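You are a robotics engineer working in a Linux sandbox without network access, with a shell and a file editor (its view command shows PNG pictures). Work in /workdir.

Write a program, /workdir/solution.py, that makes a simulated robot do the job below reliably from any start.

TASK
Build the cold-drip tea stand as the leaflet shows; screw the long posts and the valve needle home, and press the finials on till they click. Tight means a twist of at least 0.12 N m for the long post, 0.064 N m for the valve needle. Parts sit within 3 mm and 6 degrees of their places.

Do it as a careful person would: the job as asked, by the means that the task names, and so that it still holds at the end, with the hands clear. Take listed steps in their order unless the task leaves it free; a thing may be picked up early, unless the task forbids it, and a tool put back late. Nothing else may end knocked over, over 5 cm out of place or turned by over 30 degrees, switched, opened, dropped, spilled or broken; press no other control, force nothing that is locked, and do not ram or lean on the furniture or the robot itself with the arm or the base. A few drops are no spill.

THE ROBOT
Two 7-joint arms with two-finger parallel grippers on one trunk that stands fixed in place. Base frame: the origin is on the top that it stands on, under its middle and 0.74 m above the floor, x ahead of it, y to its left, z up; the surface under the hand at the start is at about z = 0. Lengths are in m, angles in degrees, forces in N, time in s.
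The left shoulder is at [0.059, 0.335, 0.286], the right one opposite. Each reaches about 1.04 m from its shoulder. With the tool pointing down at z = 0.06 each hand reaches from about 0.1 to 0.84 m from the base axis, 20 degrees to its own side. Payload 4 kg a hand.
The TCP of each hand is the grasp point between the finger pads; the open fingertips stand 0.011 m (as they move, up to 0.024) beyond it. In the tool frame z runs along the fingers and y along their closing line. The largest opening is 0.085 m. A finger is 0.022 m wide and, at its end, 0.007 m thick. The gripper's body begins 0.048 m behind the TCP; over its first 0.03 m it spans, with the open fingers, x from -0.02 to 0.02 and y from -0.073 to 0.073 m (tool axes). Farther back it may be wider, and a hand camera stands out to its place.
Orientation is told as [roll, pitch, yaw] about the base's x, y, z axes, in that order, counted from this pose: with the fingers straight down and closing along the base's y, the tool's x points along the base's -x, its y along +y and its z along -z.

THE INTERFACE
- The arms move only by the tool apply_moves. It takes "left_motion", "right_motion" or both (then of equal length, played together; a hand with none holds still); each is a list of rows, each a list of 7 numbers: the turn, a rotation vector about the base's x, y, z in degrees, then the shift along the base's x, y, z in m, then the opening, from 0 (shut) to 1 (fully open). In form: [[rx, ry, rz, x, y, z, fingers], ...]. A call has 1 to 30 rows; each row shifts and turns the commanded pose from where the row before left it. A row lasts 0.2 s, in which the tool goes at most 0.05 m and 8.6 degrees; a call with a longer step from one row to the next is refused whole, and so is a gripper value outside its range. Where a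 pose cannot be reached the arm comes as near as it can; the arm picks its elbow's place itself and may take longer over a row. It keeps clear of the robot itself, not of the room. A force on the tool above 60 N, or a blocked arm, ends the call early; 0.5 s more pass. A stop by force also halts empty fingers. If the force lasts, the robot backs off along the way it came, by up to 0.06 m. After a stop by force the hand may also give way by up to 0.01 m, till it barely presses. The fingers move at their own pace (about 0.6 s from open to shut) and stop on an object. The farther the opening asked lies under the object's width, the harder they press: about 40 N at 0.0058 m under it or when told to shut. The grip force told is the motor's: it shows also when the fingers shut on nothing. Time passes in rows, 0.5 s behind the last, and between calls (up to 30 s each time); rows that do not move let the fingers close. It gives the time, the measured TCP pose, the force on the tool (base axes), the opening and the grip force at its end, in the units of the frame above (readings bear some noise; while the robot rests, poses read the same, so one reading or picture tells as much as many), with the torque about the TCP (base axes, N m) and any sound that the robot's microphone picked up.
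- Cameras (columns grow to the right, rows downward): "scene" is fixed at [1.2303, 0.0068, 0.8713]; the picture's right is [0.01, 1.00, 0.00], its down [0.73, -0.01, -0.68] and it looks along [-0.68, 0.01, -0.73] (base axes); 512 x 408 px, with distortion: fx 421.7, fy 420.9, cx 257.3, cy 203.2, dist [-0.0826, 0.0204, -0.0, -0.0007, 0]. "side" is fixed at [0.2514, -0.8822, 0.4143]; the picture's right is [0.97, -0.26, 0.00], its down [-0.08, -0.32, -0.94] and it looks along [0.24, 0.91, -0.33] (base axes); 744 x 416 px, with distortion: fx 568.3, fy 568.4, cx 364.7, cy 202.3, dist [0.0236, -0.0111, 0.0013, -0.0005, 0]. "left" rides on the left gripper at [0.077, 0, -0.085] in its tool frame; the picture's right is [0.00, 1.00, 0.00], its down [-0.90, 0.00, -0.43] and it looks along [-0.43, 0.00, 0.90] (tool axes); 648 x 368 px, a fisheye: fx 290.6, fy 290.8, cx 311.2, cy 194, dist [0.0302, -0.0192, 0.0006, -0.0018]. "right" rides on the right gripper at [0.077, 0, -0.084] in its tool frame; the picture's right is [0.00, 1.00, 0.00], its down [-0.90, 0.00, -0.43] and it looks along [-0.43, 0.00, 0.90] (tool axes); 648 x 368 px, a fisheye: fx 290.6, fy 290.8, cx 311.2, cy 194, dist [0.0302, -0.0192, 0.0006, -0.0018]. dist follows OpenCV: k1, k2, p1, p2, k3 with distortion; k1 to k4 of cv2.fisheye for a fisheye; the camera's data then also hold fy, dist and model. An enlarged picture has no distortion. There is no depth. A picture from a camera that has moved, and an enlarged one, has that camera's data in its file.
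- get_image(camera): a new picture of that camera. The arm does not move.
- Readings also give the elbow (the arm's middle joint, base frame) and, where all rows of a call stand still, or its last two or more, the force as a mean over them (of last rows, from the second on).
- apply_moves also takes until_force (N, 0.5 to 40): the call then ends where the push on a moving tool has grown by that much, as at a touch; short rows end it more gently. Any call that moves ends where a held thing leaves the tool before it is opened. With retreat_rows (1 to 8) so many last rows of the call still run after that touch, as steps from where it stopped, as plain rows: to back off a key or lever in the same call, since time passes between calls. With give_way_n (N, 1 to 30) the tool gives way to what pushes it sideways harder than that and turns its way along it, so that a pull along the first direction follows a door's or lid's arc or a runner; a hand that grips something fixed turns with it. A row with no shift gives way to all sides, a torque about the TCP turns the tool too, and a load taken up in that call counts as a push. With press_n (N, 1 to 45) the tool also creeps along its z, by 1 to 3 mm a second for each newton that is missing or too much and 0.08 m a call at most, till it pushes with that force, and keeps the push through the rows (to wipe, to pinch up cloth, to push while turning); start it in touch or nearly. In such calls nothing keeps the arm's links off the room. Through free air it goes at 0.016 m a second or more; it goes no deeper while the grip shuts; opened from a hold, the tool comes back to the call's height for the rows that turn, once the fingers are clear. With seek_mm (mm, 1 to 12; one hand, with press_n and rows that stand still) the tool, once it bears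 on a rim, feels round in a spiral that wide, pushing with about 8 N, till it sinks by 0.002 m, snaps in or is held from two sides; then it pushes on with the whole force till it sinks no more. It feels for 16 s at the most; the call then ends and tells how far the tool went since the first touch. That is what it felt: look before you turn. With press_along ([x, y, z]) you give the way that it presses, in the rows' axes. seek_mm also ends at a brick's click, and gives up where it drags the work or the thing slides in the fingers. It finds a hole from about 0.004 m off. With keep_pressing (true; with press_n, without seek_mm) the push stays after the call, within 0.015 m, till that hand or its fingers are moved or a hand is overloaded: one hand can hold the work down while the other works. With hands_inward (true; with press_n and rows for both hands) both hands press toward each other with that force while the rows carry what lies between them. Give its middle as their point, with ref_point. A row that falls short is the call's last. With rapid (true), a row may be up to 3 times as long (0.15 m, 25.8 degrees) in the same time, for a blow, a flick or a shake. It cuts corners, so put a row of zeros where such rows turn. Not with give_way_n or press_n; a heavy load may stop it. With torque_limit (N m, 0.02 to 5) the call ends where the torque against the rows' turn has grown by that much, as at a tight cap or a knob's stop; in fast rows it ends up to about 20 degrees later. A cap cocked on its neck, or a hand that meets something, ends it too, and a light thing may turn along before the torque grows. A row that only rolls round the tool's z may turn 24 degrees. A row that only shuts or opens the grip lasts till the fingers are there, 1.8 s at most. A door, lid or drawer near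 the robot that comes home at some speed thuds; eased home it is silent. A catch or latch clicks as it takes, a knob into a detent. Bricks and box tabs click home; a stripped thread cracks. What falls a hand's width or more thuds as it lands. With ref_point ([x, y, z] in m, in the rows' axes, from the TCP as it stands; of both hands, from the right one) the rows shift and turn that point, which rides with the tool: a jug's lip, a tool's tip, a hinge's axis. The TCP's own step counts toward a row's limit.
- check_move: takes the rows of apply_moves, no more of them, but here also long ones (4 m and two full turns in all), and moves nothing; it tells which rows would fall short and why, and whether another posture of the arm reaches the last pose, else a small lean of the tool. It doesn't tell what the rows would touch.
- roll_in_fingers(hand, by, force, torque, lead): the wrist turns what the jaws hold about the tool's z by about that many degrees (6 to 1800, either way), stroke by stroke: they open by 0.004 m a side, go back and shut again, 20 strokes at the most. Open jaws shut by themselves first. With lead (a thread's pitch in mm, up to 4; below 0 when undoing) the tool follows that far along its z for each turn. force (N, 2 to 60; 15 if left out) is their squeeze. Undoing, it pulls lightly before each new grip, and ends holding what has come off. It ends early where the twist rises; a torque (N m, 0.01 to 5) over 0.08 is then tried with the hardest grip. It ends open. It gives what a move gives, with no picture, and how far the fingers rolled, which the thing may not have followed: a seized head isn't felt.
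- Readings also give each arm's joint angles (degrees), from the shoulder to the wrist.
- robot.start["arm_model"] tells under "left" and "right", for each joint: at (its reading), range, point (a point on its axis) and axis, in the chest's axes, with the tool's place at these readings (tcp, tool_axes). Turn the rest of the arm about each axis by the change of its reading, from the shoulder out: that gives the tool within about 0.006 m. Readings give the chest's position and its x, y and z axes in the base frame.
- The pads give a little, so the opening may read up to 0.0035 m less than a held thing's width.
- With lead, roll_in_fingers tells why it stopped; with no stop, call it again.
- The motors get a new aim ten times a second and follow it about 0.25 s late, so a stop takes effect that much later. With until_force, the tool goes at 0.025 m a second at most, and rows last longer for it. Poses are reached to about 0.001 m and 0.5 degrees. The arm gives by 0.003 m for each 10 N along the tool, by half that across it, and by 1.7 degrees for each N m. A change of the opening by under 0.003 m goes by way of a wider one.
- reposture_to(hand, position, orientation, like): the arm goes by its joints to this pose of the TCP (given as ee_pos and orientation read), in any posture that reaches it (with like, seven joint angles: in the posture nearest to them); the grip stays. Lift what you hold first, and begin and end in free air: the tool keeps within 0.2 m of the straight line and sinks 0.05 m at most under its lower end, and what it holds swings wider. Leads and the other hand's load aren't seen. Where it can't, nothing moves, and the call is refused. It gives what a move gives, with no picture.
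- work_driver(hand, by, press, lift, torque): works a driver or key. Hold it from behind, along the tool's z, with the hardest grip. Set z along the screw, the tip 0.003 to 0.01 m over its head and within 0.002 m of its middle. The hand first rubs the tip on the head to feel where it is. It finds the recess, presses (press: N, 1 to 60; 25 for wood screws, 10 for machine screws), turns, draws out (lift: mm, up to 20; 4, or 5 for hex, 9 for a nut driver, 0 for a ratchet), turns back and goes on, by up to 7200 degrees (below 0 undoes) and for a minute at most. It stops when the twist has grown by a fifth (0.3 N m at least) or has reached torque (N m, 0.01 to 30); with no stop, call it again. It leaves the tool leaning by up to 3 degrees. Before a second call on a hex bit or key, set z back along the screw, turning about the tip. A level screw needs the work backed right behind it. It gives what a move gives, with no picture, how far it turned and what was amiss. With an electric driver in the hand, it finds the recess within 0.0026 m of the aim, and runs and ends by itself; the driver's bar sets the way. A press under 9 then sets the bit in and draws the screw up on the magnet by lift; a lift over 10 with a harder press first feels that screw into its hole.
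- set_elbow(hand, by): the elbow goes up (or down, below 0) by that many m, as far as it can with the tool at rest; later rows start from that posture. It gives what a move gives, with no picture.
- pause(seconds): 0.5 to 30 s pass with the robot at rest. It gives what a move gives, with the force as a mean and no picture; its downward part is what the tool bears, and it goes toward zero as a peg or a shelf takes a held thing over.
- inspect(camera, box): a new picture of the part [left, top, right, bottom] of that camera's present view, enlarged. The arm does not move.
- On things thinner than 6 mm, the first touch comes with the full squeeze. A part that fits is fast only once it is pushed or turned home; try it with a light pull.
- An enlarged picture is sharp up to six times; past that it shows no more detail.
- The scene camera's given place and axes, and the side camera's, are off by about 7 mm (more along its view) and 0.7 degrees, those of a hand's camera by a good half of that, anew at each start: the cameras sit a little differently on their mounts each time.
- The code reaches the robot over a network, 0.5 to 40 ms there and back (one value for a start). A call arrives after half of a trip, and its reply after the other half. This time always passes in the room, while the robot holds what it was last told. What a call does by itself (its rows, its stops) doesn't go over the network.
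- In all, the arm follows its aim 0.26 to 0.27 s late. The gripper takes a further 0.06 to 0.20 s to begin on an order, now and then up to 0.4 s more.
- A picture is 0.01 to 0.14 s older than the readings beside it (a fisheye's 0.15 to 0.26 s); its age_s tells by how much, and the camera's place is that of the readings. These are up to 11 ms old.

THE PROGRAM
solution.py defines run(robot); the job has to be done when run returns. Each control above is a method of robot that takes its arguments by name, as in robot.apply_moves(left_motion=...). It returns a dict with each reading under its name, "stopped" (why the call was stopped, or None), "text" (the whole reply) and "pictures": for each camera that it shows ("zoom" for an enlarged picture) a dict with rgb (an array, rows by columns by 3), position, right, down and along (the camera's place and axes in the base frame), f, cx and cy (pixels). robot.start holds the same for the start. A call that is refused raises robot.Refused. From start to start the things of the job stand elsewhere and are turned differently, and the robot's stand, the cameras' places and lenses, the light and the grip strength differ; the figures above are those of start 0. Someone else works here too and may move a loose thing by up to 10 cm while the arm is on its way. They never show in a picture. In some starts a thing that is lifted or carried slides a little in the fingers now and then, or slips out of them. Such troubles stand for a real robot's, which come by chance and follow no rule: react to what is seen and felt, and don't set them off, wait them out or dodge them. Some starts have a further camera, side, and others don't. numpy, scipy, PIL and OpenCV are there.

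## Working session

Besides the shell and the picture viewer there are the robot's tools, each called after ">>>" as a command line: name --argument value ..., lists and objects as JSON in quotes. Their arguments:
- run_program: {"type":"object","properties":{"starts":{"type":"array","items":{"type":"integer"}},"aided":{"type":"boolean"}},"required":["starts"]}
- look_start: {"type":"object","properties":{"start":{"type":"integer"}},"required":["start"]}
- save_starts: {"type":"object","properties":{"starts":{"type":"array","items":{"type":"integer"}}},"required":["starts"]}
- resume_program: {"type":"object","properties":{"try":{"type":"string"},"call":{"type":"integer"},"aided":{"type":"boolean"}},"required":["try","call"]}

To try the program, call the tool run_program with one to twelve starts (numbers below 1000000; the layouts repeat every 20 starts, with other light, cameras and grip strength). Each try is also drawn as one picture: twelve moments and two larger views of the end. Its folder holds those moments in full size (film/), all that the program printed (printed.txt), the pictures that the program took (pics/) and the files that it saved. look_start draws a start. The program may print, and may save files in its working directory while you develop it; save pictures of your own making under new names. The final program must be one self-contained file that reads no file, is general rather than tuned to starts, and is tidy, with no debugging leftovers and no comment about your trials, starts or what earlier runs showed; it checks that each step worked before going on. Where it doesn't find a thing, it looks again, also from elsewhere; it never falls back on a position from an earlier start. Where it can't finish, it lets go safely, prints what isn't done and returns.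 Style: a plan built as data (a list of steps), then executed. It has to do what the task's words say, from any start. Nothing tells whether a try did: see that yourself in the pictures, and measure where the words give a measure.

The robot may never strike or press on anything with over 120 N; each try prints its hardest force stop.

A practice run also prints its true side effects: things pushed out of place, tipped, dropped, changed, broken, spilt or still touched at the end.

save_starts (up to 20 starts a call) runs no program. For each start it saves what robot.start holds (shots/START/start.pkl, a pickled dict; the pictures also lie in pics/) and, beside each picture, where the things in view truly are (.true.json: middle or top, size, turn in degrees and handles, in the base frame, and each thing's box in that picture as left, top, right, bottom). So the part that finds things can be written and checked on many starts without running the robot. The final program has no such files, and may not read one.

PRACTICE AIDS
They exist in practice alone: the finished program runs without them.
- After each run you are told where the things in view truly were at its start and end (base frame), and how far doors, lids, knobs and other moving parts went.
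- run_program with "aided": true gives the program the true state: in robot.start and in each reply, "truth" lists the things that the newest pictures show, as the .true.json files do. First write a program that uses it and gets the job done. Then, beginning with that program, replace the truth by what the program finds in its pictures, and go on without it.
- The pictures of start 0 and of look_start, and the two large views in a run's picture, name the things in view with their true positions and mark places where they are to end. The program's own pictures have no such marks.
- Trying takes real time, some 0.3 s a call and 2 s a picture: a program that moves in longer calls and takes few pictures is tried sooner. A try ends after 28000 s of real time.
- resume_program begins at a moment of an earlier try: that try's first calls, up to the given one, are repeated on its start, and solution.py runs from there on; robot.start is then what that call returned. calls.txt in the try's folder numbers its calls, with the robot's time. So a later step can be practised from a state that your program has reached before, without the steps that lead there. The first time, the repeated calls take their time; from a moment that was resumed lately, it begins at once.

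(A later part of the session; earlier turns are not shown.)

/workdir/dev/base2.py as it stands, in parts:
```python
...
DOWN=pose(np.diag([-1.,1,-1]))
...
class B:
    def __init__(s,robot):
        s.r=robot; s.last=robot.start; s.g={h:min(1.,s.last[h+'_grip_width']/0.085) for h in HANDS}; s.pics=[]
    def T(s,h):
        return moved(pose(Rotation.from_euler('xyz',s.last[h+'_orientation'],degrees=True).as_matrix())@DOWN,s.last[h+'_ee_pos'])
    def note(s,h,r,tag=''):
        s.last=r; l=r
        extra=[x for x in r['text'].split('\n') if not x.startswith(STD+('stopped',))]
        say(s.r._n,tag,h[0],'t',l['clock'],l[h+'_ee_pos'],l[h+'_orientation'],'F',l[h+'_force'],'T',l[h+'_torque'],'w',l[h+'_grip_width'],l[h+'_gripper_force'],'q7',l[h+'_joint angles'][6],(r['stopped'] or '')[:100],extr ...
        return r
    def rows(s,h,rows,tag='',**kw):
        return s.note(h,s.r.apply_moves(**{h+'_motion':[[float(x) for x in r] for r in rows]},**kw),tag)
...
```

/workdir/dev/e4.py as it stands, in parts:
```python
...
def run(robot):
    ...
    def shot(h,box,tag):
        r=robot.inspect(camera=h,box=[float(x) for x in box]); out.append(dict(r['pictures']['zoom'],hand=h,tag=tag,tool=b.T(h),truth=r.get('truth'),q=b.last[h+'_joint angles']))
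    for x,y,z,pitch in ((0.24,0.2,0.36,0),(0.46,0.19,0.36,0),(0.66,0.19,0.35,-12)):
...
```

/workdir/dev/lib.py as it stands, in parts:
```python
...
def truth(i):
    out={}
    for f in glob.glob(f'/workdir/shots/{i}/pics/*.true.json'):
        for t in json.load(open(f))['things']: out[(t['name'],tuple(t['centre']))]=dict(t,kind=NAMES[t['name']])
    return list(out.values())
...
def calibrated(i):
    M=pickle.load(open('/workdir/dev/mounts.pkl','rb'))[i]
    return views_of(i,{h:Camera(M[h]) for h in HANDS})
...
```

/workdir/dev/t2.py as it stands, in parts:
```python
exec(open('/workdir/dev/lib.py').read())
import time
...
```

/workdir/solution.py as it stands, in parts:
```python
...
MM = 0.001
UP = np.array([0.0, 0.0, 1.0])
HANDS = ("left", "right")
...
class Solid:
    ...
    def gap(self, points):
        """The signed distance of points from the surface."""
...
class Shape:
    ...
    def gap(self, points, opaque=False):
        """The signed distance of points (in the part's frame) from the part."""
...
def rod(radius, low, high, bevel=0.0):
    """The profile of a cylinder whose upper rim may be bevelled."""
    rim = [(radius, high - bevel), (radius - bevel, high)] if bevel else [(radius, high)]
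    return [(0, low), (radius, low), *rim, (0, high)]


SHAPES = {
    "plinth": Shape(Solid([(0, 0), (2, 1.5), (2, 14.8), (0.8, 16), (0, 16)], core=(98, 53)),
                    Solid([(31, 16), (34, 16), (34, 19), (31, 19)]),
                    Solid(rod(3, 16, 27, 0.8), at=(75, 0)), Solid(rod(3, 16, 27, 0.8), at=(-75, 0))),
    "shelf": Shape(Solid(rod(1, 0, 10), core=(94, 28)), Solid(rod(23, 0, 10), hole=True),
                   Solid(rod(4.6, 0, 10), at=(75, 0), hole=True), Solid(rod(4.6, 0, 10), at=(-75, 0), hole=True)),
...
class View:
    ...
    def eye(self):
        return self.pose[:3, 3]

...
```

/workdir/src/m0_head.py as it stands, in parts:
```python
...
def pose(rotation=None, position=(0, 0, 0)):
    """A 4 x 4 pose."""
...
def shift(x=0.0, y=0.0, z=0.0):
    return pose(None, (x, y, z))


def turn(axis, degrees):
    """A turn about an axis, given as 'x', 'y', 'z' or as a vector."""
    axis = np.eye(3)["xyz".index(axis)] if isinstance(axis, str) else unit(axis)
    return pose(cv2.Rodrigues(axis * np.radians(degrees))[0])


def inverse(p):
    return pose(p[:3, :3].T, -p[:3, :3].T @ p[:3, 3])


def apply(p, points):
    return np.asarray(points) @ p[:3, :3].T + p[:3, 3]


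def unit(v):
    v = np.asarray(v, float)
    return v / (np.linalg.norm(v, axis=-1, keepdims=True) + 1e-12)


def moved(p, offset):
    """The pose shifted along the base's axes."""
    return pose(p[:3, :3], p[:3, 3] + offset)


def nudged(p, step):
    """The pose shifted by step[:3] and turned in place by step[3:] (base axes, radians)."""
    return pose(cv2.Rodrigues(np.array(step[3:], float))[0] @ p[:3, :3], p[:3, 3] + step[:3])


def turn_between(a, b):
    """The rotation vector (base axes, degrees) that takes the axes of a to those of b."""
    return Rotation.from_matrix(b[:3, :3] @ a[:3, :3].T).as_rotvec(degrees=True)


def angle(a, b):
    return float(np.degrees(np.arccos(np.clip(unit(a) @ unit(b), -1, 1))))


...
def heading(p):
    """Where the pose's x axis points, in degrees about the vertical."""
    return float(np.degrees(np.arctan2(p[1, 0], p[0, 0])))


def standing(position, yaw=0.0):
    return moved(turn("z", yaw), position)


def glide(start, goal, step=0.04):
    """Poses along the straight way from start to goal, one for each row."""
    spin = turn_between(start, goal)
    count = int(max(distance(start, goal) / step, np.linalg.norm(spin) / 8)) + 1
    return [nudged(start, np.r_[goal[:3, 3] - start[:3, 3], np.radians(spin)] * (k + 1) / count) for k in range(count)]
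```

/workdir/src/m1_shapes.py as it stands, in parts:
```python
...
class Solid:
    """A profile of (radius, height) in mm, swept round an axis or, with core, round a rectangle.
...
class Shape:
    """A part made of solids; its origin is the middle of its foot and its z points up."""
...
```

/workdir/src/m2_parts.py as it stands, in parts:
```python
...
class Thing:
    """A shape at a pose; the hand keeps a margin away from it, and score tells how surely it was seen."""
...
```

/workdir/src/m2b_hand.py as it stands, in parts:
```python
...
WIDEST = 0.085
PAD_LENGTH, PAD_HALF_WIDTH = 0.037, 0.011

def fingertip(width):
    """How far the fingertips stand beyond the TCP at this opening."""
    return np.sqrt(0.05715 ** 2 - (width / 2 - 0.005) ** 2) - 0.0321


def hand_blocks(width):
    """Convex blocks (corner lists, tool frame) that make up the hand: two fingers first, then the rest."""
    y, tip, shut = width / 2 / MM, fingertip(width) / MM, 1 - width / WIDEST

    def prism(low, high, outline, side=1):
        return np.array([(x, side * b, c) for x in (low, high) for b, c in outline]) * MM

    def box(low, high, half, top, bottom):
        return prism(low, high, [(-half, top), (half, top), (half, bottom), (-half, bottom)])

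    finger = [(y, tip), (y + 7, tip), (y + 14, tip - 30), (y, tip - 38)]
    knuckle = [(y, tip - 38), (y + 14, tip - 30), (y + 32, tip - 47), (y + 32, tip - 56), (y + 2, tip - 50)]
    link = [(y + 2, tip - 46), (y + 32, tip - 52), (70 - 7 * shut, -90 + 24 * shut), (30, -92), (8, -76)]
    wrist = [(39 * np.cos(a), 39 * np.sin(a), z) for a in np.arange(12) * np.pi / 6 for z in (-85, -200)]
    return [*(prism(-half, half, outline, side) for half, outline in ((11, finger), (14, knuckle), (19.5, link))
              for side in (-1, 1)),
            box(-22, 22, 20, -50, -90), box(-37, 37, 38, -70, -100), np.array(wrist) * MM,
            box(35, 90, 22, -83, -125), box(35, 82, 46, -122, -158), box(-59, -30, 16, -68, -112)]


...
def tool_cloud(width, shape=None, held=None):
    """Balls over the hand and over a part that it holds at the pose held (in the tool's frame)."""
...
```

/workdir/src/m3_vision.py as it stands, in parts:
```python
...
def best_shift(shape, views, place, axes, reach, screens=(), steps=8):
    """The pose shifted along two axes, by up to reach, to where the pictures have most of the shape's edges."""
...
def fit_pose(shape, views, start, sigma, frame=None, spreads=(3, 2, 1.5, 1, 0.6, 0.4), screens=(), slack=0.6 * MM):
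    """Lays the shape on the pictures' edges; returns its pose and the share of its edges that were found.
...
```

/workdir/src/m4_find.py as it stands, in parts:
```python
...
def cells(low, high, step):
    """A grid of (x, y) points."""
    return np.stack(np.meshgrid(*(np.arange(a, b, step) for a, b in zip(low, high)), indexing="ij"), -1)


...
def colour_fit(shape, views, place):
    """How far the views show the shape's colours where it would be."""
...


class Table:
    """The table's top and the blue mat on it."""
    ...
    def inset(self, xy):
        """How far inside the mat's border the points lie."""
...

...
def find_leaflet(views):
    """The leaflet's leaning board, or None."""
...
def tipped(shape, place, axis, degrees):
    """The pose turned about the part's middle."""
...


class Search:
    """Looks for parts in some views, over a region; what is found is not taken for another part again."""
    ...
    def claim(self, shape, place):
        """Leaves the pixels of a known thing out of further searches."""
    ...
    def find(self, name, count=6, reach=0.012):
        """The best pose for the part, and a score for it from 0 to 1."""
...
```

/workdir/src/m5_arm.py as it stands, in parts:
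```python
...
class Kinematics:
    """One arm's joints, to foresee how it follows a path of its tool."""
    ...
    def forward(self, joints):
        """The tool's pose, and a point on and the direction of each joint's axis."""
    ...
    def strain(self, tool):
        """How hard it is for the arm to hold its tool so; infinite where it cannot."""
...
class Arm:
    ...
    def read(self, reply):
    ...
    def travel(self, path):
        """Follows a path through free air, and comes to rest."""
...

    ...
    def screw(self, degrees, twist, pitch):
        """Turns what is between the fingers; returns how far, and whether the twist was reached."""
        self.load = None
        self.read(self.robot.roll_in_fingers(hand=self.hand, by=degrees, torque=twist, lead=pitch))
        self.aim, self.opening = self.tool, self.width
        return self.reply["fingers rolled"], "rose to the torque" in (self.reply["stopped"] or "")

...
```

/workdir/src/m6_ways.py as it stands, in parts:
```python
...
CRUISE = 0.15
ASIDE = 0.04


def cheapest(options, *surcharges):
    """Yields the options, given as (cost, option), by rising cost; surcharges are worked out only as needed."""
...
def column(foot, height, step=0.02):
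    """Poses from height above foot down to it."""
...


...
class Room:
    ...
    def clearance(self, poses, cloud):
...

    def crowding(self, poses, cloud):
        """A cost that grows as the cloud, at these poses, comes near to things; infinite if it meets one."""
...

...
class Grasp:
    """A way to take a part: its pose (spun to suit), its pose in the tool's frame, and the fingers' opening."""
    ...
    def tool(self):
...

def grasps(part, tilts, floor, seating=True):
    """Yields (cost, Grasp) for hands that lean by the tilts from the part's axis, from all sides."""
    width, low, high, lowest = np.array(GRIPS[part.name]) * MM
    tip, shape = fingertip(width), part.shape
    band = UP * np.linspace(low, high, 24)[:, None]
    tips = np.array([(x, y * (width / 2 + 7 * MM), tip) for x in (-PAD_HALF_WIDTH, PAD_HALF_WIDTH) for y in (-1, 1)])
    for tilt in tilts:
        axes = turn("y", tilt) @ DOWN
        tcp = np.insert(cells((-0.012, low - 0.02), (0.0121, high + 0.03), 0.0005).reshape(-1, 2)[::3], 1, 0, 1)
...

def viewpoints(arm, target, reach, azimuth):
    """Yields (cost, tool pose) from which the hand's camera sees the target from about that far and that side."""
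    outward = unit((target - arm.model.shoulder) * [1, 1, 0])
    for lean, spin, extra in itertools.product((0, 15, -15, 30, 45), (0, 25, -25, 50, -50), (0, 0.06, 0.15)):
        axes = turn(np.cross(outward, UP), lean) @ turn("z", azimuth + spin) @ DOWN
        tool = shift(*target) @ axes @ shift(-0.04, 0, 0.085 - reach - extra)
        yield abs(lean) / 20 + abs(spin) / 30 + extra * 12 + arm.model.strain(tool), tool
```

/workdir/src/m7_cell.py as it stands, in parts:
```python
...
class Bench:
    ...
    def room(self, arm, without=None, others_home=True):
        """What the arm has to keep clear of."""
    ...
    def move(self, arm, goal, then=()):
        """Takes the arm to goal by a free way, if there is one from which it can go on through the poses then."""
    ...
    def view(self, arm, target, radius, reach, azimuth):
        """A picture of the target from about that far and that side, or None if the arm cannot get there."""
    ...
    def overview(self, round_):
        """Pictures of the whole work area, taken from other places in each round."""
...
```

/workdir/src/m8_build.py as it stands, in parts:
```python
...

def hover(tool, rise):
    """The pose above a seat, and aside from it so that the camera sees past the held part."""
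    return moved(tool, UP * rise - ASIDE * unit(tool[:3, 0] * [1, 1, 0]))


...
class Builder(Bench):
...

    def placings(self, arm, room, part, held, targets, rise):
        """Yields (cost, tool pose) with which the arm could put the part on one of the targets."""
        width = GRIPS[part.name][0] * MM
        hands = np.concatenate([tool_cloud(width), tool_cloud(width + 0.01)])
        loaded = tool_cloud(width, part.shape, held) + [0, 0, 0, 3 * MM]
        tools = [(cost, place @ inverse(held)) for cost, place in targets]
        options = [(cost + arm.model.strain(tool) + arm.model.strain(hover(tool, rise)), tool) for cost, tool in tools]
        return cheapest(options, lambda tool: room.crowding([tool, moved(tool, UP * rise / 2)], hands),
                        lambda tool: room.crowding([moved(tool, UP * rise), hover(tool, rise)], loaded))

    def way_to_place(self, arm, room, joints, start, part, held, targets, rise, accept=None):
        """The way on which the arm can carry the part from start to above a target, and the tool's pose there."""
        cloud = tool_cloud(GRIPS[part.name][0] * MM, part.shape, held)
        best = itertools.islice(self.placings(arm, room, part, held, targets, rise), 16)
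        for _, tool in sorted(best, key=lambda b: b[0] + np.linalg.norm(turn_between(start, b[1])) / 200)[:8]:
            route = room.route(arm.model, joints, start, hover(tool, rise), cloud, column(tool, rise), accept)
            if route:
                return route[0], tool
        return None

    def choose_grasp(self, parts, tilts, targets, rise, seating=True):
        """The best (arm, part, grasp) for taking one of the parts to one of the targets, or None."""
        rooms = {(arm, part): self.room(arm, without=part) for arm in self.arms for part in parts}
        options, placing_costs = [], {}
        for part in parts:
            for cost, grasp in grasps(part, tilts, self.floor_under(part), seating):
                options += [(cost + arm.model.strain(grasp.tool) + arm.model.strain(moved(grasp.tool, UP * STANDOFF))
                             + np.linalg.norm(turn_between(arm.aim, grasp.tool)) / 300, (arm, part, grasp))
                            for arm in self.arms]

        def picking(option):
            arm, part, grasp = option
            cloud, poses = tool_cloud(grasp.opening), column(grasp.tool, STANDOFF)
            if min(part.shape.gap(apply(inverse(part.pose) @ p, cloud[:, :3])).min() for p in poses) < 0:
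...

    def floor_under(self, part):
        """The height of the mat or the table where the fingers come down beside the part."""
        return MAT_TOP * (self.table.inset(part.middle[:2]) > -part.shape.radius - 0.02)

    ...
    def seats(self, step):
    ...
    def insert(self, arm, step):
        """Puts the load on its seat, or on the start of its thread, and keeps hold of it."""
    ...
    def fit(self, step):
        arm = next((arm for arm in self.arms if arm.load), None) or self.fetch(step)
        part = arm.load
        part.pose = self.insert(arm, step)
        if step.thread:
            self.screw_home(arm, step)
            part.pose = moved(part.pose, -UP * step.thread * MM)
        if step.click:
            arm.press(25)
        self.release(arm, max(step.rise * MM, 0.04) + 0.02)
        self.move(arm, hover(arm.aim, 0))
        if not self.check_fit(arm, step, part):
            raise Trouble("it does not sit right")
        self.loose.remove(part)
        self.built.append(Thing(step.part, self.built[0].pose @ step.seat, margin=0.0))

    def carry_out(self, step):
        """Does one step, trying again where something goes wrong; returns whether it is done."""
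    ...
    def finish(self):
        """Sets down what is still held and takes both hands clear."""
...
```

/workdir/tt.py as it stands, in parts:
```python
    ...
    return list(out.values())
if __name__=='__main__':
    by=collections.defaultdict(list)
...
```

```bash
cd /workdir; cat > dev/mkscene.py <<'E'
# stores the scenes of all layouts for the offline planner test
exec(open('/workdir/dev/lib.py').read())
out={}
for i in range(20):
    cams,V=calibrated(i); V=V[:6]; T=Table(V); L=find_leaflet(V)
    S=Search(V,T,*WORK_AREA); S.claim(L.shape,L.pose); N=S.find('needle')[0]
    parts=[('needle',N)]
    for t in truth(i):
        sh=SHAPES[t['kind']]; R=turn('z',t['yaw']); c=np.array(t['centre'])
        if t['tilt']>3:
            S=Search(V,T,c[:2]-.02,c[:2]+.02,0.002); best=None
            for az in range(0,360,10):
                P=shift(*c)@turn('z',az)@turn('y',t['tilt'])@shift(*-sh.middle)
                P2=best_shift(sh,V,P,np.eye(3),0.003,steps=3)
                q=np.mean([fit_pose(sh,[v],P2,[1,1,1,2,2,2],spreads=(1.2,.8))[1] for v in V])*np.sqrt(colour_fit(sh,V,P))
                if best is None or q>best[0]: best=(q,P,az)
            P=best[1]; print(i,t['kind'],t['tilt'],'az',best[2],round(best[0],2),flush=True)
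        else: P=shift(*c)@R@shift(*-sh.middle)
        parts.append((t['kind'],P))
    out[i]=dict(table={k:v for k,v in T.__dict__.items() if k!='things'},leaflet=L.pose,parts=parts)
pickle.dump(out,open('dev/scenes.pkl','wb'))
E
cat > dev/fake.py <<'E'
# the planner against a kinematic stand-in for the robot
exec(open('/workdir/dev/lib.py').read())
import time
SC=pickle.load(open('/workdir/dev/scenes.pkl','rb'))
class Fake:
    Refused=RuntimeError
    def __init__(s,i):
        s.start=pickle.load(open(f'/workdir/shots/{i}/start.pkl','rb'))
        s.K={h:Kinematics(s.start,h) for h in HANDS}; s.q={h:np.radians(s.start[h+'_joint angles']) for h in HANDS}
        s.cmd={h:s.K[h].forward(s.q[h])[0] for h in HANDS}; s.w={h:.085 for h in HANDS}; s.part=0; s.t=0; s.n=0; s.rep=0
        s.start.update(s.reply()); s.floor=None
    def reply(s,stopped=None):
        r=dict(stopped=stopped,text='',clock=s.t); s.n+=1
        for h in HANDS:
            T=s.K[h].forward(s.q[h])[0]
            r.update({h+'_ee_pos':T[:3,3],h+'_orientation':Rotation.from_matrix((T@DOWN)[:3,:3]).as_euler('xyz',degrees=True),h+'_joint angles':np.degrees(s.q[h]),h+'_grip_width':s.w[h],h+'_force':[0,0,0],h+'_torque':[0,0,0],h+'_gripper_force':0})
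        return r
    def apply_moves(s,left_motion=None,right_motion=None,until_force=None,**kw):
        h='left' if left_motion else 'right'; rows=left_motion or right_motion; assert len(rows)<=30
        for r in rows:
            assert np.linalg.norm(r[3:6])<=.05 and np.linalg.norm(r[:3])<=8.6,r
            nxt=nudged(s.cmd[h],np.r_[r[3:6],np.radians(r[:3])])
            if until_force and 0<-r[5]<0.0021 and r is rows[-2 if len(rows)>1 else -1] and s.w[h]<r[6]*.085+1 and r[6]==0: return s.reply('touch')
            s.cmd[h]=nxt; s.t+=max(.2,np.linalg.norm(r[3:6])/.025 if until_force else 0)
            for _ in range(3): s.q[h]=np.clip(s.q[h]+s.K[h].step(s.q[h],s.cmd[h])[0],*s.K[h].limits.T)
            s.w[h]=max(r[6]*.085,s.part if r[6]==0 else 0)
        s.t+=.5
        return s.reply()
    def check_move(s,**kw): return dict(text='ok')
    def roll_in_fingers(s,hand,**kw):
        s.t+=110; s.w[hand]+=.01; r=s.reply('the twist at the wrist rose to the torque asked for'); r['fingers rolled']=1400; return r
    def reposture_to(s,hand,position,orientation,like):
        s.q[hand]=np.radians(like); s.cmd[hand]=s.K[hand].forward(s.q[hand])[0]; s.t+=4; s.rep+=1; return s.reply()
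def look(s,point,radius): s.robot.pics=getattr(s.robot,'pics',0)+1; return 'view'
Arm.look=look
class Dry(Builder):
    def __init__(s,robot,i,spin=None):
        super().__init__(robot); s.robot=robot; s.i=i; s.log=[]; s.spin=spin
    def get_bearings(s):
        for arm in s.arms: arm.travel(glide(arm.aim, moved(arm.aim, UP * max(0.37 - arm.aim[2, 3], 0))))
        n=len(s.overview(0)); d=SC[s.i]
        T=Table.__new__(Table); T.__dict__.update(d['table']); T.things=[Thing("table", np.eye(4), margin=0.0), Thing("mat", T.mat, Shape(Solid(rod(1, -20, MAT_TOP / MM), ("mat",), core=T.half / MM)), margin=0.0)]
        s.table=T; s.leaflet=Thing('leaflet',d['leaflet'],margin=6*MM)
        P=[p for k,p in d['parts'] if k=='plinth'][0]; c=[]
        for arm in s.arms:
            first = heading(arm.home @ DOWN)
            c.append(sum(bool(s.view(arm, P[:3, 3], 0.14, reach, first + spin)) for reach, spin in ((0.4, -90), (0.29, 0), (0.31, 90))))
        s.log.append(f'views {n} {c}')
        s.loose=[Thing(k,p) for k,p in d['parts']]
        for t in s.loose:
            if t.name=='needle': s.fixtures.append(Thing("holder", standing(t.pose[:3, 3])))
            if s.spin is not None and 80<t.tilt<100 or s.spin is not None and t.tilt==76: t.pose=tipped(t.shape,t.pose,'z',s.spin)
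    def confirm(s,arm,part): arm.look(0,0); s.robot.part=GRIPS[part.name][0]*MM; return True
    def study(s,arm,part):
        first = heading(arm.aim @ DOWN)
        n=sum(bool(s.view(arm, part.middle, part.shape.reach + 0.04, 0.2, first + spin)) for spin in (0, 70, 140))
        if n<3: s.log.append(f'(study {n})')
        part.studied=True; return True
    def measure_load(s,arm,view): return arm.tool@arm.held
    def measure_seat(s,view,step,screens): return s.built[0].pose@step.seat
    def check_fit(s,arm,*a): arm.look(0,0); return True
    def take_stock(s,*a): pass
    def pick(s,arm,part,grasp):
        c=min(s.room(arm,without=part).clearance(column(grasp.tool,STANDOFF),tool_cloud(grasp.opening)),default=.02)
        r=super().pick(arm,part,grasp)
        s.log.append(f"{part.name[:5]}:{arm.hand[0].upper()}{grasp.tilt or ''}"+('' if grasp.opening-GRIPS[part.name][0]*MM>.012 or grasp.opening==WIDEST else 'n')+('' if r else '?'))
        if VERB: print(part.name,arm.hand,grasp.tilt,'held',(grasp.held[:3,3]*1000).round(1),'clear',round(c*1000,1),np.degrees(arm.joints).round())
        return r
    def set_down(s,arm,targets):
        super().set_down(arm,targets); s.log.append('(down)')
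VERB=os.environ.get('V')
if __name__=='__main__':
  for a in sys.argv[1:]:
    i=int(a); t=time.time(); R=Fake(i); b=Dry(R,i,float(os.environ['SPIN']) if 'SPIN' in os.environ else None)
    for step in PLAN:
        if not b.carry_out(step): b.log.append('FAILED '+step.part); break
    b.finish(); print(i,*b.log,f'| robot {R.t:.0f}s calls {R.n} pics {R.pics} rep {R.rep} cpu {time.time()-t:.0f}s',flush=True)
E
export OMP_NUM_THREADS=1; python3 dev/mkscene.py; V=1 timeout 300 python3 dev/fake.py 0
```

```text
1 short post 61 az 140 0.34
1 finial 94 az 40 0.18
2 lid 27 az 320 0.61
3 dripper 15 az 30 0.29
4 short post 90 az 220 0.08
4 lid 22 az 320 0.57
5 strainer 76 az 140 0.21
6 short post 90 az 220 0.15
6 short post 90 az 140 0.13
6 tank 90 az 40 0.15
6 lid 27 az 310 0.51
7 coaster 21 az 320 0.52
7 lid 14 az 80 0.19
8 finial 30 az 170 0.27
9 coaster 21 az 320 0.44
9 short post 90 az 230 0.15
10 short post 90 az 230 0.13
11 beaker 18 az 310 0.49
11 spreader 34 az 320 0.32
11 finial 158 az 230 0.21
13 spreader 25 az 130 0.35
15 coaster 18 az 10 0.51
15 finial 180 az 350 0.18
18 short post 90 az 140 0.14
19 short post 90 az 140 0.14
19 strainer 76 az 60 0.27
19 finial 158 az 30 0.11
long post right 0 held [ 0.   0.  91.2] clear 30.4 [  5.  24. -61. 121.  27.  50.  -7.]
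long post left 0 held [ 0.   0.  91.2] clear 16.6 [ 58.  34. -23.  91.  15.  59. -55.]
coaster left 20 held [-10.5   0.   24.5] clear 9.1 [ 14.  63. -11.  43.  13.  54.  -7.]
coaster right 0 held [-0.5  0.  23.8] clear 9.2 [ 34.  31. -16. 111.  13.  40. -72.]
coaster right 0 held [-0.5  0.  23.8] clear 9.2 [ 33.  31. -16. 111.  13.  40. -73.]
coaster right 0 held [-0.5  0.  23.8] clear 9.2 [ 33.  31. -17. 111.  13.  40. -73.]
coaster right 0 held [-0.5  0.  23.8] clear 9.2 [ 33.  31. -17. 111.  14.  40. -73.]
coaster right 0 held [-0.5  0.  23.8] clear 9.2 [ 33.  31. -17. 111.  14.  40. -73.]
coaster right 0 held [-0.5  0.  23.8] clear 9.2 [ 33.  31. -18. 111.  14.  40. -74.]
coaster right 0 held [-0.5  0.  23.8] clear 9.2 [ 32.  31. -18. 111.  14.  40. -74.]
coaster: no grasp suits it
coaster right 0 held [-0.5  0.  23.8] clear 9.2 [ 32.  31. -18. 111.  15.  40. -74.]
coaster right 0 held [-0.5  0.  23.8] clear 9.2 [ 32.  31. -19. 111.  15.  40. -75.]
coaster right 0 held [-0.5  0.  23.8] clear 9.2 [ 32.  31. -19. 111.  15.  40. -75.]
coaster right 0 held [-0.5  0.  23.8] clear 9.2 [ 31.  31. -19. 111.  15.  41. -75.]
coaster right 0 held [-0.5  0.  23.8] clear 9.2 [ 31.  31. -20. 111.  16.  41. -75.]
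coaster right 0 held [-0.5  0.  23.8] clear 9.2 [ 31.  31. -20. 111.  16.  41. -76.]
coaster right 0 held [-0.5  0.  23.8] clear 9.2 [ 31.  32. -20. 111.  16.  41. -76.]
coaster right 0 held [-0.5  0.  23.8] clear 9.2 [ 31.  32. -21. 111.  17.  41. -76.]
coaster: no grasp suits it
coaster right 0 held [-0.5  0.  23.8] clear 9.2 [ 30.  32. -21. 111.  17.  41. -76.]
coaster right 0 held [-0.5  0.  23.8] clear 9.2 [ 30.  32. -21. 111.  17.  41. -77.]
coaster right 0 held [-0.5  0.  23.8] clear 9.0 [ 33.  31. -17. 111.  14.  40. -89.]
coaster right 0 held [-0.5  0.  23.8] clear 7.9 [ 33.  32. -17. 111.  15.  39. -89.]
coaster: there is no way to its place
coaster: there is no way to its place
coaster: there is no way to its place
there is no way to its place
0 views 6 [3, 3] long :R long :L coast:L20 (down) coast:R (down) coast:R (down) coast:R (down) coast:R (down) coast:R (down) coast:R (down) coast:R (down) coast:R (down) coast:R (down) coast:R (down) coast:R (down) coast:R (down) coast:R (down) coast:R (down) coast:R (down) coast:R (down) coast:R (down) coast:R (down) coast:R FAILED coaster | robot 665s calls 223 pics 57 rep 3 cpu 64s
```

```bash
cd /workdir; python3 - <<'E'
s=open('src/m8_build.py').read()
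s=s.replace('''def hover(tool, rise):
    """The pose above a seat, and aside from it so that the camera sees past the held part."""
    return moved(tool, UP * rise - ASIDE * unit(tool[:3, 0] * [1, 1, 0]))
''','''def hovers(tool, rise):
    """Poses above a seat, (cost, pose); those aside from it let the camera see past the held part."""
    back = -unit(tool[:3, 0] * [1, 1, 0])
    return [(cost, moved(tool, UP * rise + back * aside)) for cost, aside in ((0, 0.04), (0.5, 0.02), (1.2, 0))]
''')
a=s.index('    def placings('); b=s.index('    def choose_grasp')
s=s[:a]+'''    def placings(self, arm, room, part, held, targets, rise):
        """Yields (cost, (tool pose, hover pose)) with which the arm could put the part on one of the targets."""
        width = GRIPS[part.name][0] * MM
        hands = np.concatenate([tool_cloud(width), tool_cloud(width + 0.012)])
        loaded = tool_cloud(width, part.shape, held) + [0, 0, 0, 3 * MM]
        tools = [(cost, place @ inverse(held)) for cost, place in targets]
        options = [(cost + extra + arm.model.strain(tool) + arm.model.strain(hover), (tool, hover))
                   for cost, tool in tools for extra, hover in hovers(tool, rise)]
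        return cheapest(options, lambda o: room.crowding([o[0], moved(o[0], UP * rise / 2)], hands),
                        lambda o: room.crowding([moved(o[0], UP * rise), o[1]], loaded))

    def way_to_place(self, arm, room, joints, start, part, held, targets, rise, accept=None):
        """The way on which the arm can carry the part from start to above a target, and the tool's pose there."""
        cloud = tool_cloud(GRIPS[part.name][0] * MM, part.shape, held)
        best = itertools.islice(self.placings(arm, room, part, held, targets, rise), 24)
        best = sorted(best, key=lambda b: b[0] + np.linalg.norm(turn_between(start, b[1][0])) / 300)
        for _, (tool, hover) in best[:10]:
            route = room.route(arm.model, joints, start, hover, cloud, column(tool, rise), accept)
            if route:
                return route[0], tool
        return None

'''+s[b:]
s=s.replace("        self.move(arm, hover(arm.aim, 0))\n","        self.move(arm, hovers(arm.aim, 0)[0][1])\n")
open('src/m8_build.py','w').write(s)
s=open('src/m6_ways.py').read()
s=s.replace("ASIDE = 0.04\n","")
open('src/m6_ways.py','w').write(s)
E
export OMP_NUM_THREADS=1; V=1 timeout 300 python3 dev/fake.py 0 | cut -c1-400 | head -50
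```

```text
long post right 0 held [ 0.   0.  91.2] clear 30.4 [  5.  24. -61. 121.  27.  50.  -7.]
long post left 0 held [ 0.   0.  91.2] clear 16.6 [ 58.  34. -23.  91.  15.  59. -55.]
coaster left 20 held [-10.5   0.   24.5] clear 9.1 [ 14.  63. -11.  43.  13.  54.  -7.]
coaster right 0 held [-0.5  0.  23.8] clear 9.2 [ 34.  31. -16. 111.  13.  40. -72.]
beaker right 0 held [ 0.   0.  55.6] clear 49.3 [ 14.  42. -19.  81.  15.  59. -37.]
shelf right 0 held [ 0.   0.  17.3] clear 10.2 [  1.  28. -32. 121.  24.  37.  -5.]
dripper left 0 held [-0.5  0.  47.6] clear 12.7 [ 10.  38.  -5.  89.   4.  54. -32.]
strainer left 20 held [-22.1   0.   57.7] clear 14.4 [  8.  57.   4.  52.  11.  56. -42.]
spreader left 0 held [-0.5  0.  35.5] clear 12.0 [ 23.  61.  -4.  43.   3.  77. -43.]
short post left 0 held [ 0.   0.  58.2] clear 23.2 [  68.   31.  -10.  101.    7.   49. -101.]
short post left 0 held [ 0.   0.  58.2] clear 10.2 [ 24.  27.  -6. 108.   4.  46. -26.]
shelf right 0 held [ 0.   0.  17.3] clear 12.7 [  2.  28. -15. 115.  12.  38.  21.]
finial: no hand can take it
finial: no hand can take it
finial: no hand can take it
finial: no hand can take it
finial: no hand can take it
0 views 6 [3, 3] long :R long :L coast:L20 (down) coast:R beake:R shelf:R dripp:L strai:L20 sprea:L short:L short:L shelf:R FAILED finial | robot 578s calls 164 pics 50 rep 5 cpu 21s
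```

```bash
cd /workdir; cat > dev/why.py <<'E'
exec(open('/workdir/dev/fake.py').read().split("if __name__")[0])
i,n=int(sys.argv[1]),int(sys.argv[2])
R=Fake(i); b=Dry(R,i)
for step in PLAN[:n]: assert b.carry_out(step)
step=PLAN[n]; seats=b.seats(step); rise=(step.rise+step.thread)*MM
for part in [t for t in b.loose if t.name==step.part]:
  print(part.name,part.middle,part.tilt)
  for arm in b.arms:
    room=b.room(arm,without=part)
    for tilt in UPRIGHT_TILTS+STEEP_TILTS:
        G=[g for c,g in grasps(part,(tilt,),b.floor_under(part))]
        if not G: print(arm.hand,tilt,'no grasp'); continue
        A=[g for g in G if arm.model.strain(g.tool)+arm.model.strain(moved(g.tool,UP*STANDOFF))<np.inf]
        B=[g for g in A if room.crowding(column(g.tool,STANDOFF),tool_cloud(g.opening))<np.inf]
        B2=[g for g in B if min(part.shape.gap(apply(inverse(part.pose) @ p, tool_cloud(g.opening)[:, :3])).min() for p in column(g.tool,STANDOFF))>=0]
        C=[g for g in B2[:6] if b.room(arm).route(arm.model,arm.joints,arm.aim,moved(g.tool,UP*STANDOFF),tool_cloud(g.opening),column(g.tool,STANDOFF))]
        P=list(b.placings(arm,room,part,G[0].held,seats,rise))
        print(arm.hand,tilt,'grasps',len(G),'reach',len(A),'free',len(B),len(B2),'routed',len(C),'placings',len(P),(G[0].held[:3,3]*1000).round(1))
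E
export OMP_NUM_THREADS=1; python3 dev/why.py 0 12 | cut -c1-200;  python3 dev/why.py 0 3 | cut -c1-200
```

```text
finial [ 0.132 -0.158  0.01 ] 0.00011459665254114654
left 0 no grasp
left 10 no grasp
left -10 no grasp
left 20 no grasp
left -20 no grasp
left 30 no grasp
left -30 no grasp
left 40 no grasp
left -40 no grasp
left 50 no grasp
left -50 no grasp
right 0 no grasp
right 10 no grasp
right -10 no grasp
right 20 no grasp
right -20 no grasp
right 30 no grasp
right -30 no grasp
right 40 no grasp
right -40 no grasp
right 50 no grasp
right -50 no grasp
finial [ 0.256 -0.181  0.02 ] 0.00011459665254114654
left 0 grasps 48 reach 48 free 48 48 routed 6 placings 72 [ 0.   0.  26.7]
left 10 grasps 48 reach 48 free 48 48 routed 6 placings 72 [-2.   0.  28.1]
left -10 grasps 48 reach 48 free 48 48 routed 6 placings 72 [ 2.   0.  28.1]
left 20 grasps 48 reach 48 free 48 48 routed 6 placings 66 [-9.1  0.  27.2]
left -20 grasps 48 reach 48 free 48 48 routed 6 placings 72 [ 9.1  0.  27.2]
left 30 grasps 48 reach 48 free 48 48 routed 2 placings 51 [-10.3   0.   27.5]
left -30 grasps 48 reach 48 free 48 48 routed 6 placings 56 [10.3  0.  27.5]
left 40 grasps 48 reach 38 free 38 38 routed 0 placings 47 [-11.8   0.   27.7]
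left -40 grasps 48 reach 38 free 38 38 routed 6 placings 48 [11.8  0.  27.7]
left 50 grasps 48 reach 34 free 30 30 routed 6 placings 43 [-12.3   0.   27. ]
left -50 grasps 48 reach 34 free 18 18 routed 0 placings 45 [12.3  0.  27. ]
right 0 grasps 48 reach 0 free 0 0 routed 0 placings 58 [ 0.   0.  26.7]
right 10 grasps 48 reach 26 free 26 26 routed 4 placings 40 [-2.   0.  28.1]
right -10 grasps 48 reach 26 free 26 26 routed 6 placings 44 [ 2.   0.  28.1]
right 20 grasps 48 reach 26 free 26 26 routed 6 placings 39 [-9.1  0.  27.2]
right -20 grasps 48 reach 26 free 26 26 routed 6 placings 40 [ 9.1  0.  27.2]
right 30 grasps 48 reach 28 free 28 28 routed 6 placings 38 [-10.3   0.   27.5]
right -30 grasps 48 reach 28 free 28 28 routed 6 placings 39 [10.3  0.  27.5]
right 40 grasps 48 reach 30 free 30 30 routed 6 placings 37 [-11.8   0.   27.7]
right -40 grasps 48 reach 30 free 30 30 routed 6 placings 39 [11.8  0.  27.7]
right 50 grasps 48 reach 30 free 30 30 routed 6 placings 36 [-12.3   0.   27. ]
right -50 grasps 48 reach 30 free 20 20 routed 0 placings 38 [12.3  0.  27. ]
coaster [0.803 0.095 0.016] 0.00011459665254114654
left 0 grasps 48 reach 0 free 0 0 routed 0 placings 12 [-0.5  0.  23.8]
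left 10 grasps 48 reach 0 free 0 0 routed 0 placings 0 [-3.4  0.  25.4]
left -10 grasps 48 reach 0 free 0 0 routed 0 placings 0 [ 1.4  0.  25.7]
left 20 grasps 48 reach 14 free 14 14 routed 6 placings 0 [-10.5   0.   24.5]
left -20 grasps 48 reach 14 free 14 14 routed 6 placings 0 [10.   0.  24.6]
left 30 grasps 48 reach 18 free 18 18 routed 6 placings 0 [-11.3   0.   24.3]
left -30 grasps 48 reach 18 free 14 14 routed 6 placings 0 [11.7  0.  24.1]
left 40 grasps 48 reach 18 free 16 16 routed 6 placings 0 [-12.4   0.   24.2]
left -40 grasps 48 reach 18 free 8 8 routed 6 placings 0 [12.4  0.  24.2]
left 50 grasps 48 reach 18 free 14 14 routed 6 placings 0 [-14.1   0.   23. ]
left -50 grasps 48 reach 18 free 2 2 routed 2 placings 0 [14.4  0.  22.6]
right 0 grasps 48 reach 0 free 0 0 routed 0 placings 12 [-0.5  0.  23.8]
right 10 grasps 48 reach 0 free 0 0 routed 0 placings 0 [-3.4  0.  25.4]
right -10 grasps 48 reach 0 free 0 0 routed 0 placings 0 [ 1.4  0.  25.7]
right 20 grasps 48 reach 0 free 0 0 routed 0 placings 0 [-10.5   0.   24.5]
right -20 grasps 48 reach 0 free 0 0 routed 0 placings 0 [10.   0.  24.6]
right 30 grasps 48 reach 6 free 6 6 routed 6 placings 0 [-11.3   0.   24.3]
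right -30 grasps 48 reach 6 free 6 6 routed 4 placings 0 [11.7  0.  24.1]
right 40 grasps 48 reach 10 free 10 10 routed 6 placings 3 [-12.4   0.   24.2]
right -40 grasps 48 reach 10 free 10 10 routed 6 placings 1 [12.4  0.  24.2]
right 50 grasps 48 reach 14 free 14 14 routed 6 placings 3 [-14.1   0.   23. ]
right -50 grasps 48 reach 14 free 6 6 routed 6 placings 0 [14.4  0.  22.6]
```

```bash
cd /workdir; python3 - <<'E'
s=open('src/m6_ways.py').read()
a=s.index('def grasps('); b=s.index('def viewpoints')
s=s[:a]+'''def pad_places(part, tilt, seating):
    """For a hand that leans by tilt from the part's axis: its axes, the places of its TCP that hold, and how well."""
    width, low, high, lowest = np.array(GRIPS[part.name]) * MM
    tip, axes = fingertip(width), (turn("y", tilt) @ DOWN)[:3, :3]
    tcp = np.insert(cells((-0.012, low - 0.02), (0.0121, high + 0.03), 0.0005).reshape(-1, 2)[::3], 1, 0, 1)
    tcp -= (tip - 0.008) * axes[:, 2]
    on_pad = (UP * np.linspace(low, high, 24)[:, None] - tcp[:, None]) @ axes
    touching = (np.abs(on_pad[..., 0]) < PAD_HALF_WIDTH - 2 * MM) & (np.abs(on_pad[..., 2] - tip + 0.016) < 0.016)
    contact, share = touching.mean(1) * (high - low), touching / (touching.sum(1, keepdims=True) + 1e-6)
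    fits = contact > min(4 * MM, 0.6 * (high - low))
    fits &= np.min(part.shape.hull @ axes[:, 2]) - tcp @ axes[:, 2] > -PALM
    if seating:
        fits &= tcp[:, 2] + np.min(finger_ends(width) @ axes[2]) > lowest
    merit = (np.minimum(contact / min(0.028, high - low), 1) + tcp[:, 2]
             - np.sum(share * (25 * np.abs(on_pad[..., 0]) + 0.3 * (on_pad[..., 2] > tip - 3 * MM)), 1))
    return pose(axes), tcp[fits], merit[fits]


def grasps(part, tilts, table, seating=True):
    """Yields (cost, Grasp) for hands that lean by the tilts from the part's axis, from all sides."""
    width = GRIPS[part.name][0] * MM
    for tilt in tilts:
        axes, tcp, merit = pad_places(part, tilt, seating)
        for spin, spare in itertools.product(range(0, 360, 180 if part.name == "shelf" else 15), (0.018, 0.01)):
            place, opening = part.pose @ turn("z", spin), min(width + spare, WIDEST)
            tool = place @ axes
            lean = angle(tool[:3, 2], -UP)
            if lean > 58 or not len(tcp):
                continue
            ends = np.concatenate([finger_ends(width), finger_ends(opening)]) @ tool[:3, :3].T
            ends = apply(place, tcp)[:, None] + ends
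            clear = np.all(ends[..., 2] > MAT_TOP * (table.inset(ends[..., :2]) > -3 * MM) + 1.5 * MM, 1)
            if clear.any():
                best = np.where(clear, merit, -np.inf).argmax()
                cost = lean / 20 + 2 * (1 - min(merit[best], 1)) + 2 * abs(tool[2, 1]) + 0.7 * (spare < 0.015)
                yield cost, Grasp(place, inverse(moved(axes, tcp[best])), opening, tilt)


'''+s[b:]
open('src/m6_ways.py','w').write(s)
s=open('src/m2b_hand.py').read()
s=s.replace("PAD_LENGTH, PAD_HALF_WIDTH = 0.037, 0.011","PAD_HALF_WIDTH = 0.011\nPALM = 0.043")
s=s.replace('''def hand_blocks(width):''','''def finger_ends(width):
    """The corners of the fingers' ends in the tool's frame."""
    return np.array([(x, side * (width / 2 + y), fingertip(width)) for x in (-PAD_HALF_WIDTH, PAD_HALF_WIDTH)
                     for y in (0, 7 * MM) for side in (-1, 1)])


def hand_blocks(width):''')
open('src/m2b_hand.py','w').write(s)
s=open('src/m8_build.py').read()
s=s.replace("grasps(part, tilts, self.floor_under(part), seating)","grasps(part, tilts, self.table, seating)")
a=s.index('    def floor_under'); b=s.index('    def pick(')
s=s[:a]+s[b:]
open('src/m8_build.py','w').write(s)
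E
sed -i 's/b.floor_under(part)/b.table/' dev/why.py
export OMP_NUM_THREADS=1; (timeout 560 python3 dev/fake.py 0 1 2 3 4 5 6 7 8 9 > /tmp/a.txt 2>&1 &  timeout 560 python3 dev/fake.py 10 11 12 13 14 15 16 17 18 19 > /tmp/b.txt 2>&1; wait); cat /tmp/a.txt /tmp/b.txt | uniq -c | cut -c1-420
```

```text
      1 0 views 6 [3, 3] long :R long :L coast:L20 (down) coast:R beake:R shelf:R dripp:L strai:L20 sprea:L short:L short:L shelf:R finia:L finia:L tank:L needl:L20 lid:L | robot 831s calls 229 pics 68 rep 6 cpu 25s
      5 short post: no hand can take it
      1 1 views 6 [3, 3] long :R long :L coast:R beake:R shelf:R dripp:L10 strai:L sprea:L short:L FAILED short post | robot 500s calls 130 pics 42 rep 3 cpu 31s
      1 2 views 6 [3, 3] long :L long :R coast:L30 (down) coast:R beake:L-10 shelf:R dripp:L strai:L sprea:L10 short:L short:R shelf:R finia:L finia:R-10 tank:L needl:L20 lid:R-30 | robot 876s calls 241 pics 71 rep 7 cpu 34s
      1 3 views 6 [3, 3] long :R long :L coast:L beake:R shelf:R dripp:L-30 strai:L sprea:L short:L short:R shelf:R finia:L finia:L-10 tank:L30 needl:L20 lid:L10 | robot 827s calls 223 pics 69 rep 5 cpu 19s
      1 4 views 6 [3, 3] long :R long :L coast:L beake:L shelf:R dripp:L10 strai:L sprea:L short:R short:L-90 (down) short:L-50 (down) short:L shelf:R finia:L finia:L tank:L20 needl:L20 lid:R-30 | robot 910s calls 254 pics 79 rep 7 cpu 23s
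      1 5 views 6 [3, 3] long :R long :L coast:L beake:R shelf:R dripp:L10 strai:L30 sprea:L short:L short:R10 shelf:R finia:L finia:L tank:L needl:L-20 lid:L-20 | robot 834s calls 226 pics 69 rep 6 cpu 19s
      1 6 views 6 [3, 3] long :L long :L coast:L beake:L shelf:L dripp:L strai:L sprea:L short:L-90 (down) short:L50 (down) short:L short:L-110 (down) short:R-50 (down) short:L shelf:R10 finia:L finia:L tank:L135 (down) tank:L-110 (down) tank:L50 (down) tank:L needl:L20 lid:R-30 | robot 1078s calls 320 pics 104 rep 10 cpu 29s
      1 7 views 6 [3, 3] plint:L10 (down) long :R long :L coast:R beake:L shelf:R dripp:L strai:L10 sprea:L short:R short:L10 shelf:R finia:L finia:L tank:L needl:L20 lid:L-30 | robot 876s calls 242 pics 74 rep 6 cpu 25s
      1 8 views 6 [3, 3] long :R long :L coast:L beake:L shelf:R dripp:L strai:L sprea:L-10 short:R short:L-10 shelf:R finia:L finia:L-30 tank:L needl:L lid:L | robot 819s calls 223 pics 66 rep 5 cpu 18s
      1 9 views 6 [3, 3] long :R long :L coast:L40 (down) coast:R beake:R shelf:R dripp:L strai:L sprea:L10 short:L10 short:L-90 (down) short:R50 (down) short:R10 shelf:R finia:L finia:R tank:L needl:L20 lid:L20 | robot 933s calls 262 pics 81 rep 7 cpu 33s
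      1 10 views 6 [3, 3] long :R long :L coast:L beake:R shelf:R dripp:L strai:R sprea:L short:L short:L-90 (down) short:R-50 (down) short:L shelf:R finia:R-30 finia:R tank:L needl:L10 lid:L10 | robot 917s calls 256 pics 76 rep 8 cpu 33s
      5 finial: no hand can take it
      1 11 views 6 [3, 3] long :R long :L coast:L beake:R-20 shelf:R dripp:L strai:L sprea:R50 (down) sprea:L short:L short:R10 shelf:R FAILED finial | robot 619s calls 175 pics 56 rep 6 cpu 46s
      1 12 views 6 [3, 3] long :R long :R coast:L beake:R shelf:R dripp:L-10 strai:L sprea:L short:R short:R shelf:R finia:R finia:R tank:L needl:L lid:L | robot 787s calls 217 pics 66 rep 5 cpu 14s
      1 13 views 6 [3, 3] long :R long :L coast:R beake:L-20 shelf:R dripp:L-20 strai:L-30 sprea:L-30 short:L short:R shelf:R finia:L finia:R tank:L10 needl:L20 lid:L | robot 819s calls 223 pics 69 rep 4 cpu 18s
      1 14 views 6 [3, 3] long :R long :L coast:R10 (down) coast:R beake:L shelf:R dripp:L strai:L20 sprea:L short:L short:R shelf:R finia:R finia:L tank:L needl:L-10 lid:L-30 | robot 819s calls 229 pics 68 rep 4 cpu 21s
      5 finial: no hand can take it
      1 15 views 6 [3, 3] long :R long :R coast:L30 (down) coast:L beake:R shelf:R dripp:L strai:L sprea:L-10 short:R short:L shelf:R finia:R-10 FAILED finial | robot 637s calls 186 pics 59 rep 5 cpu 31s
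      1 16 views 6 [3, 3] long :L long :R coast:L beake:R shelf:R dripp:L strai:L sprea:L30 short:L short:R shelf:R finia:L finia:L tank:L needl:L20 lid:L30 | robot 817s calls 222 pics 66 rep 7 cpu 22s
      1 17 views 6 [3, 3] long :R long :L coast:L beake:L shelf:R dripp:L strai:R sprea:L10 short:L short:R10 shelf:R finia:L finia:R tank:L needl:L-20 lid:L-20 | robot 810s calls 223 pics 66 rep 5 cpu 18s
      5 finial: there is no way to it
      1 18 views 6 [3, 3] long :R long :L coast:R20 (down) coast:L beake:L shelf:R dripp:L20 strai:L sprea:L short:L short:R-90 (down) short:L-50 (down) short:R shelf:R finia:L FAILED finial | robot 724s calls 215 pics 66 rep 7 cpu 77s
      2 short post: no grasp suits it
      3 short post: there is no way to its place
      1 there is no way to its place
      1 19 views 6 [3, 3] long :R long :L coast:L30 (down) coast:R beake:R shelf:R dripp:L strai:L50 (down) strai:L sprea:L short:R short:L-110 (down) short:R-110 (down) short:R-110 (down) short:R-110 (down) short:R-110 (down) short:R-110 (down) short:R-110 (down) short:R-110 (down) short:R-110 (down) short:R-110 (down) short:R-110 (down) short:R-110 (down) short:R-110 (down) short:R-110 (down) short:R-110 (down) sho
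```

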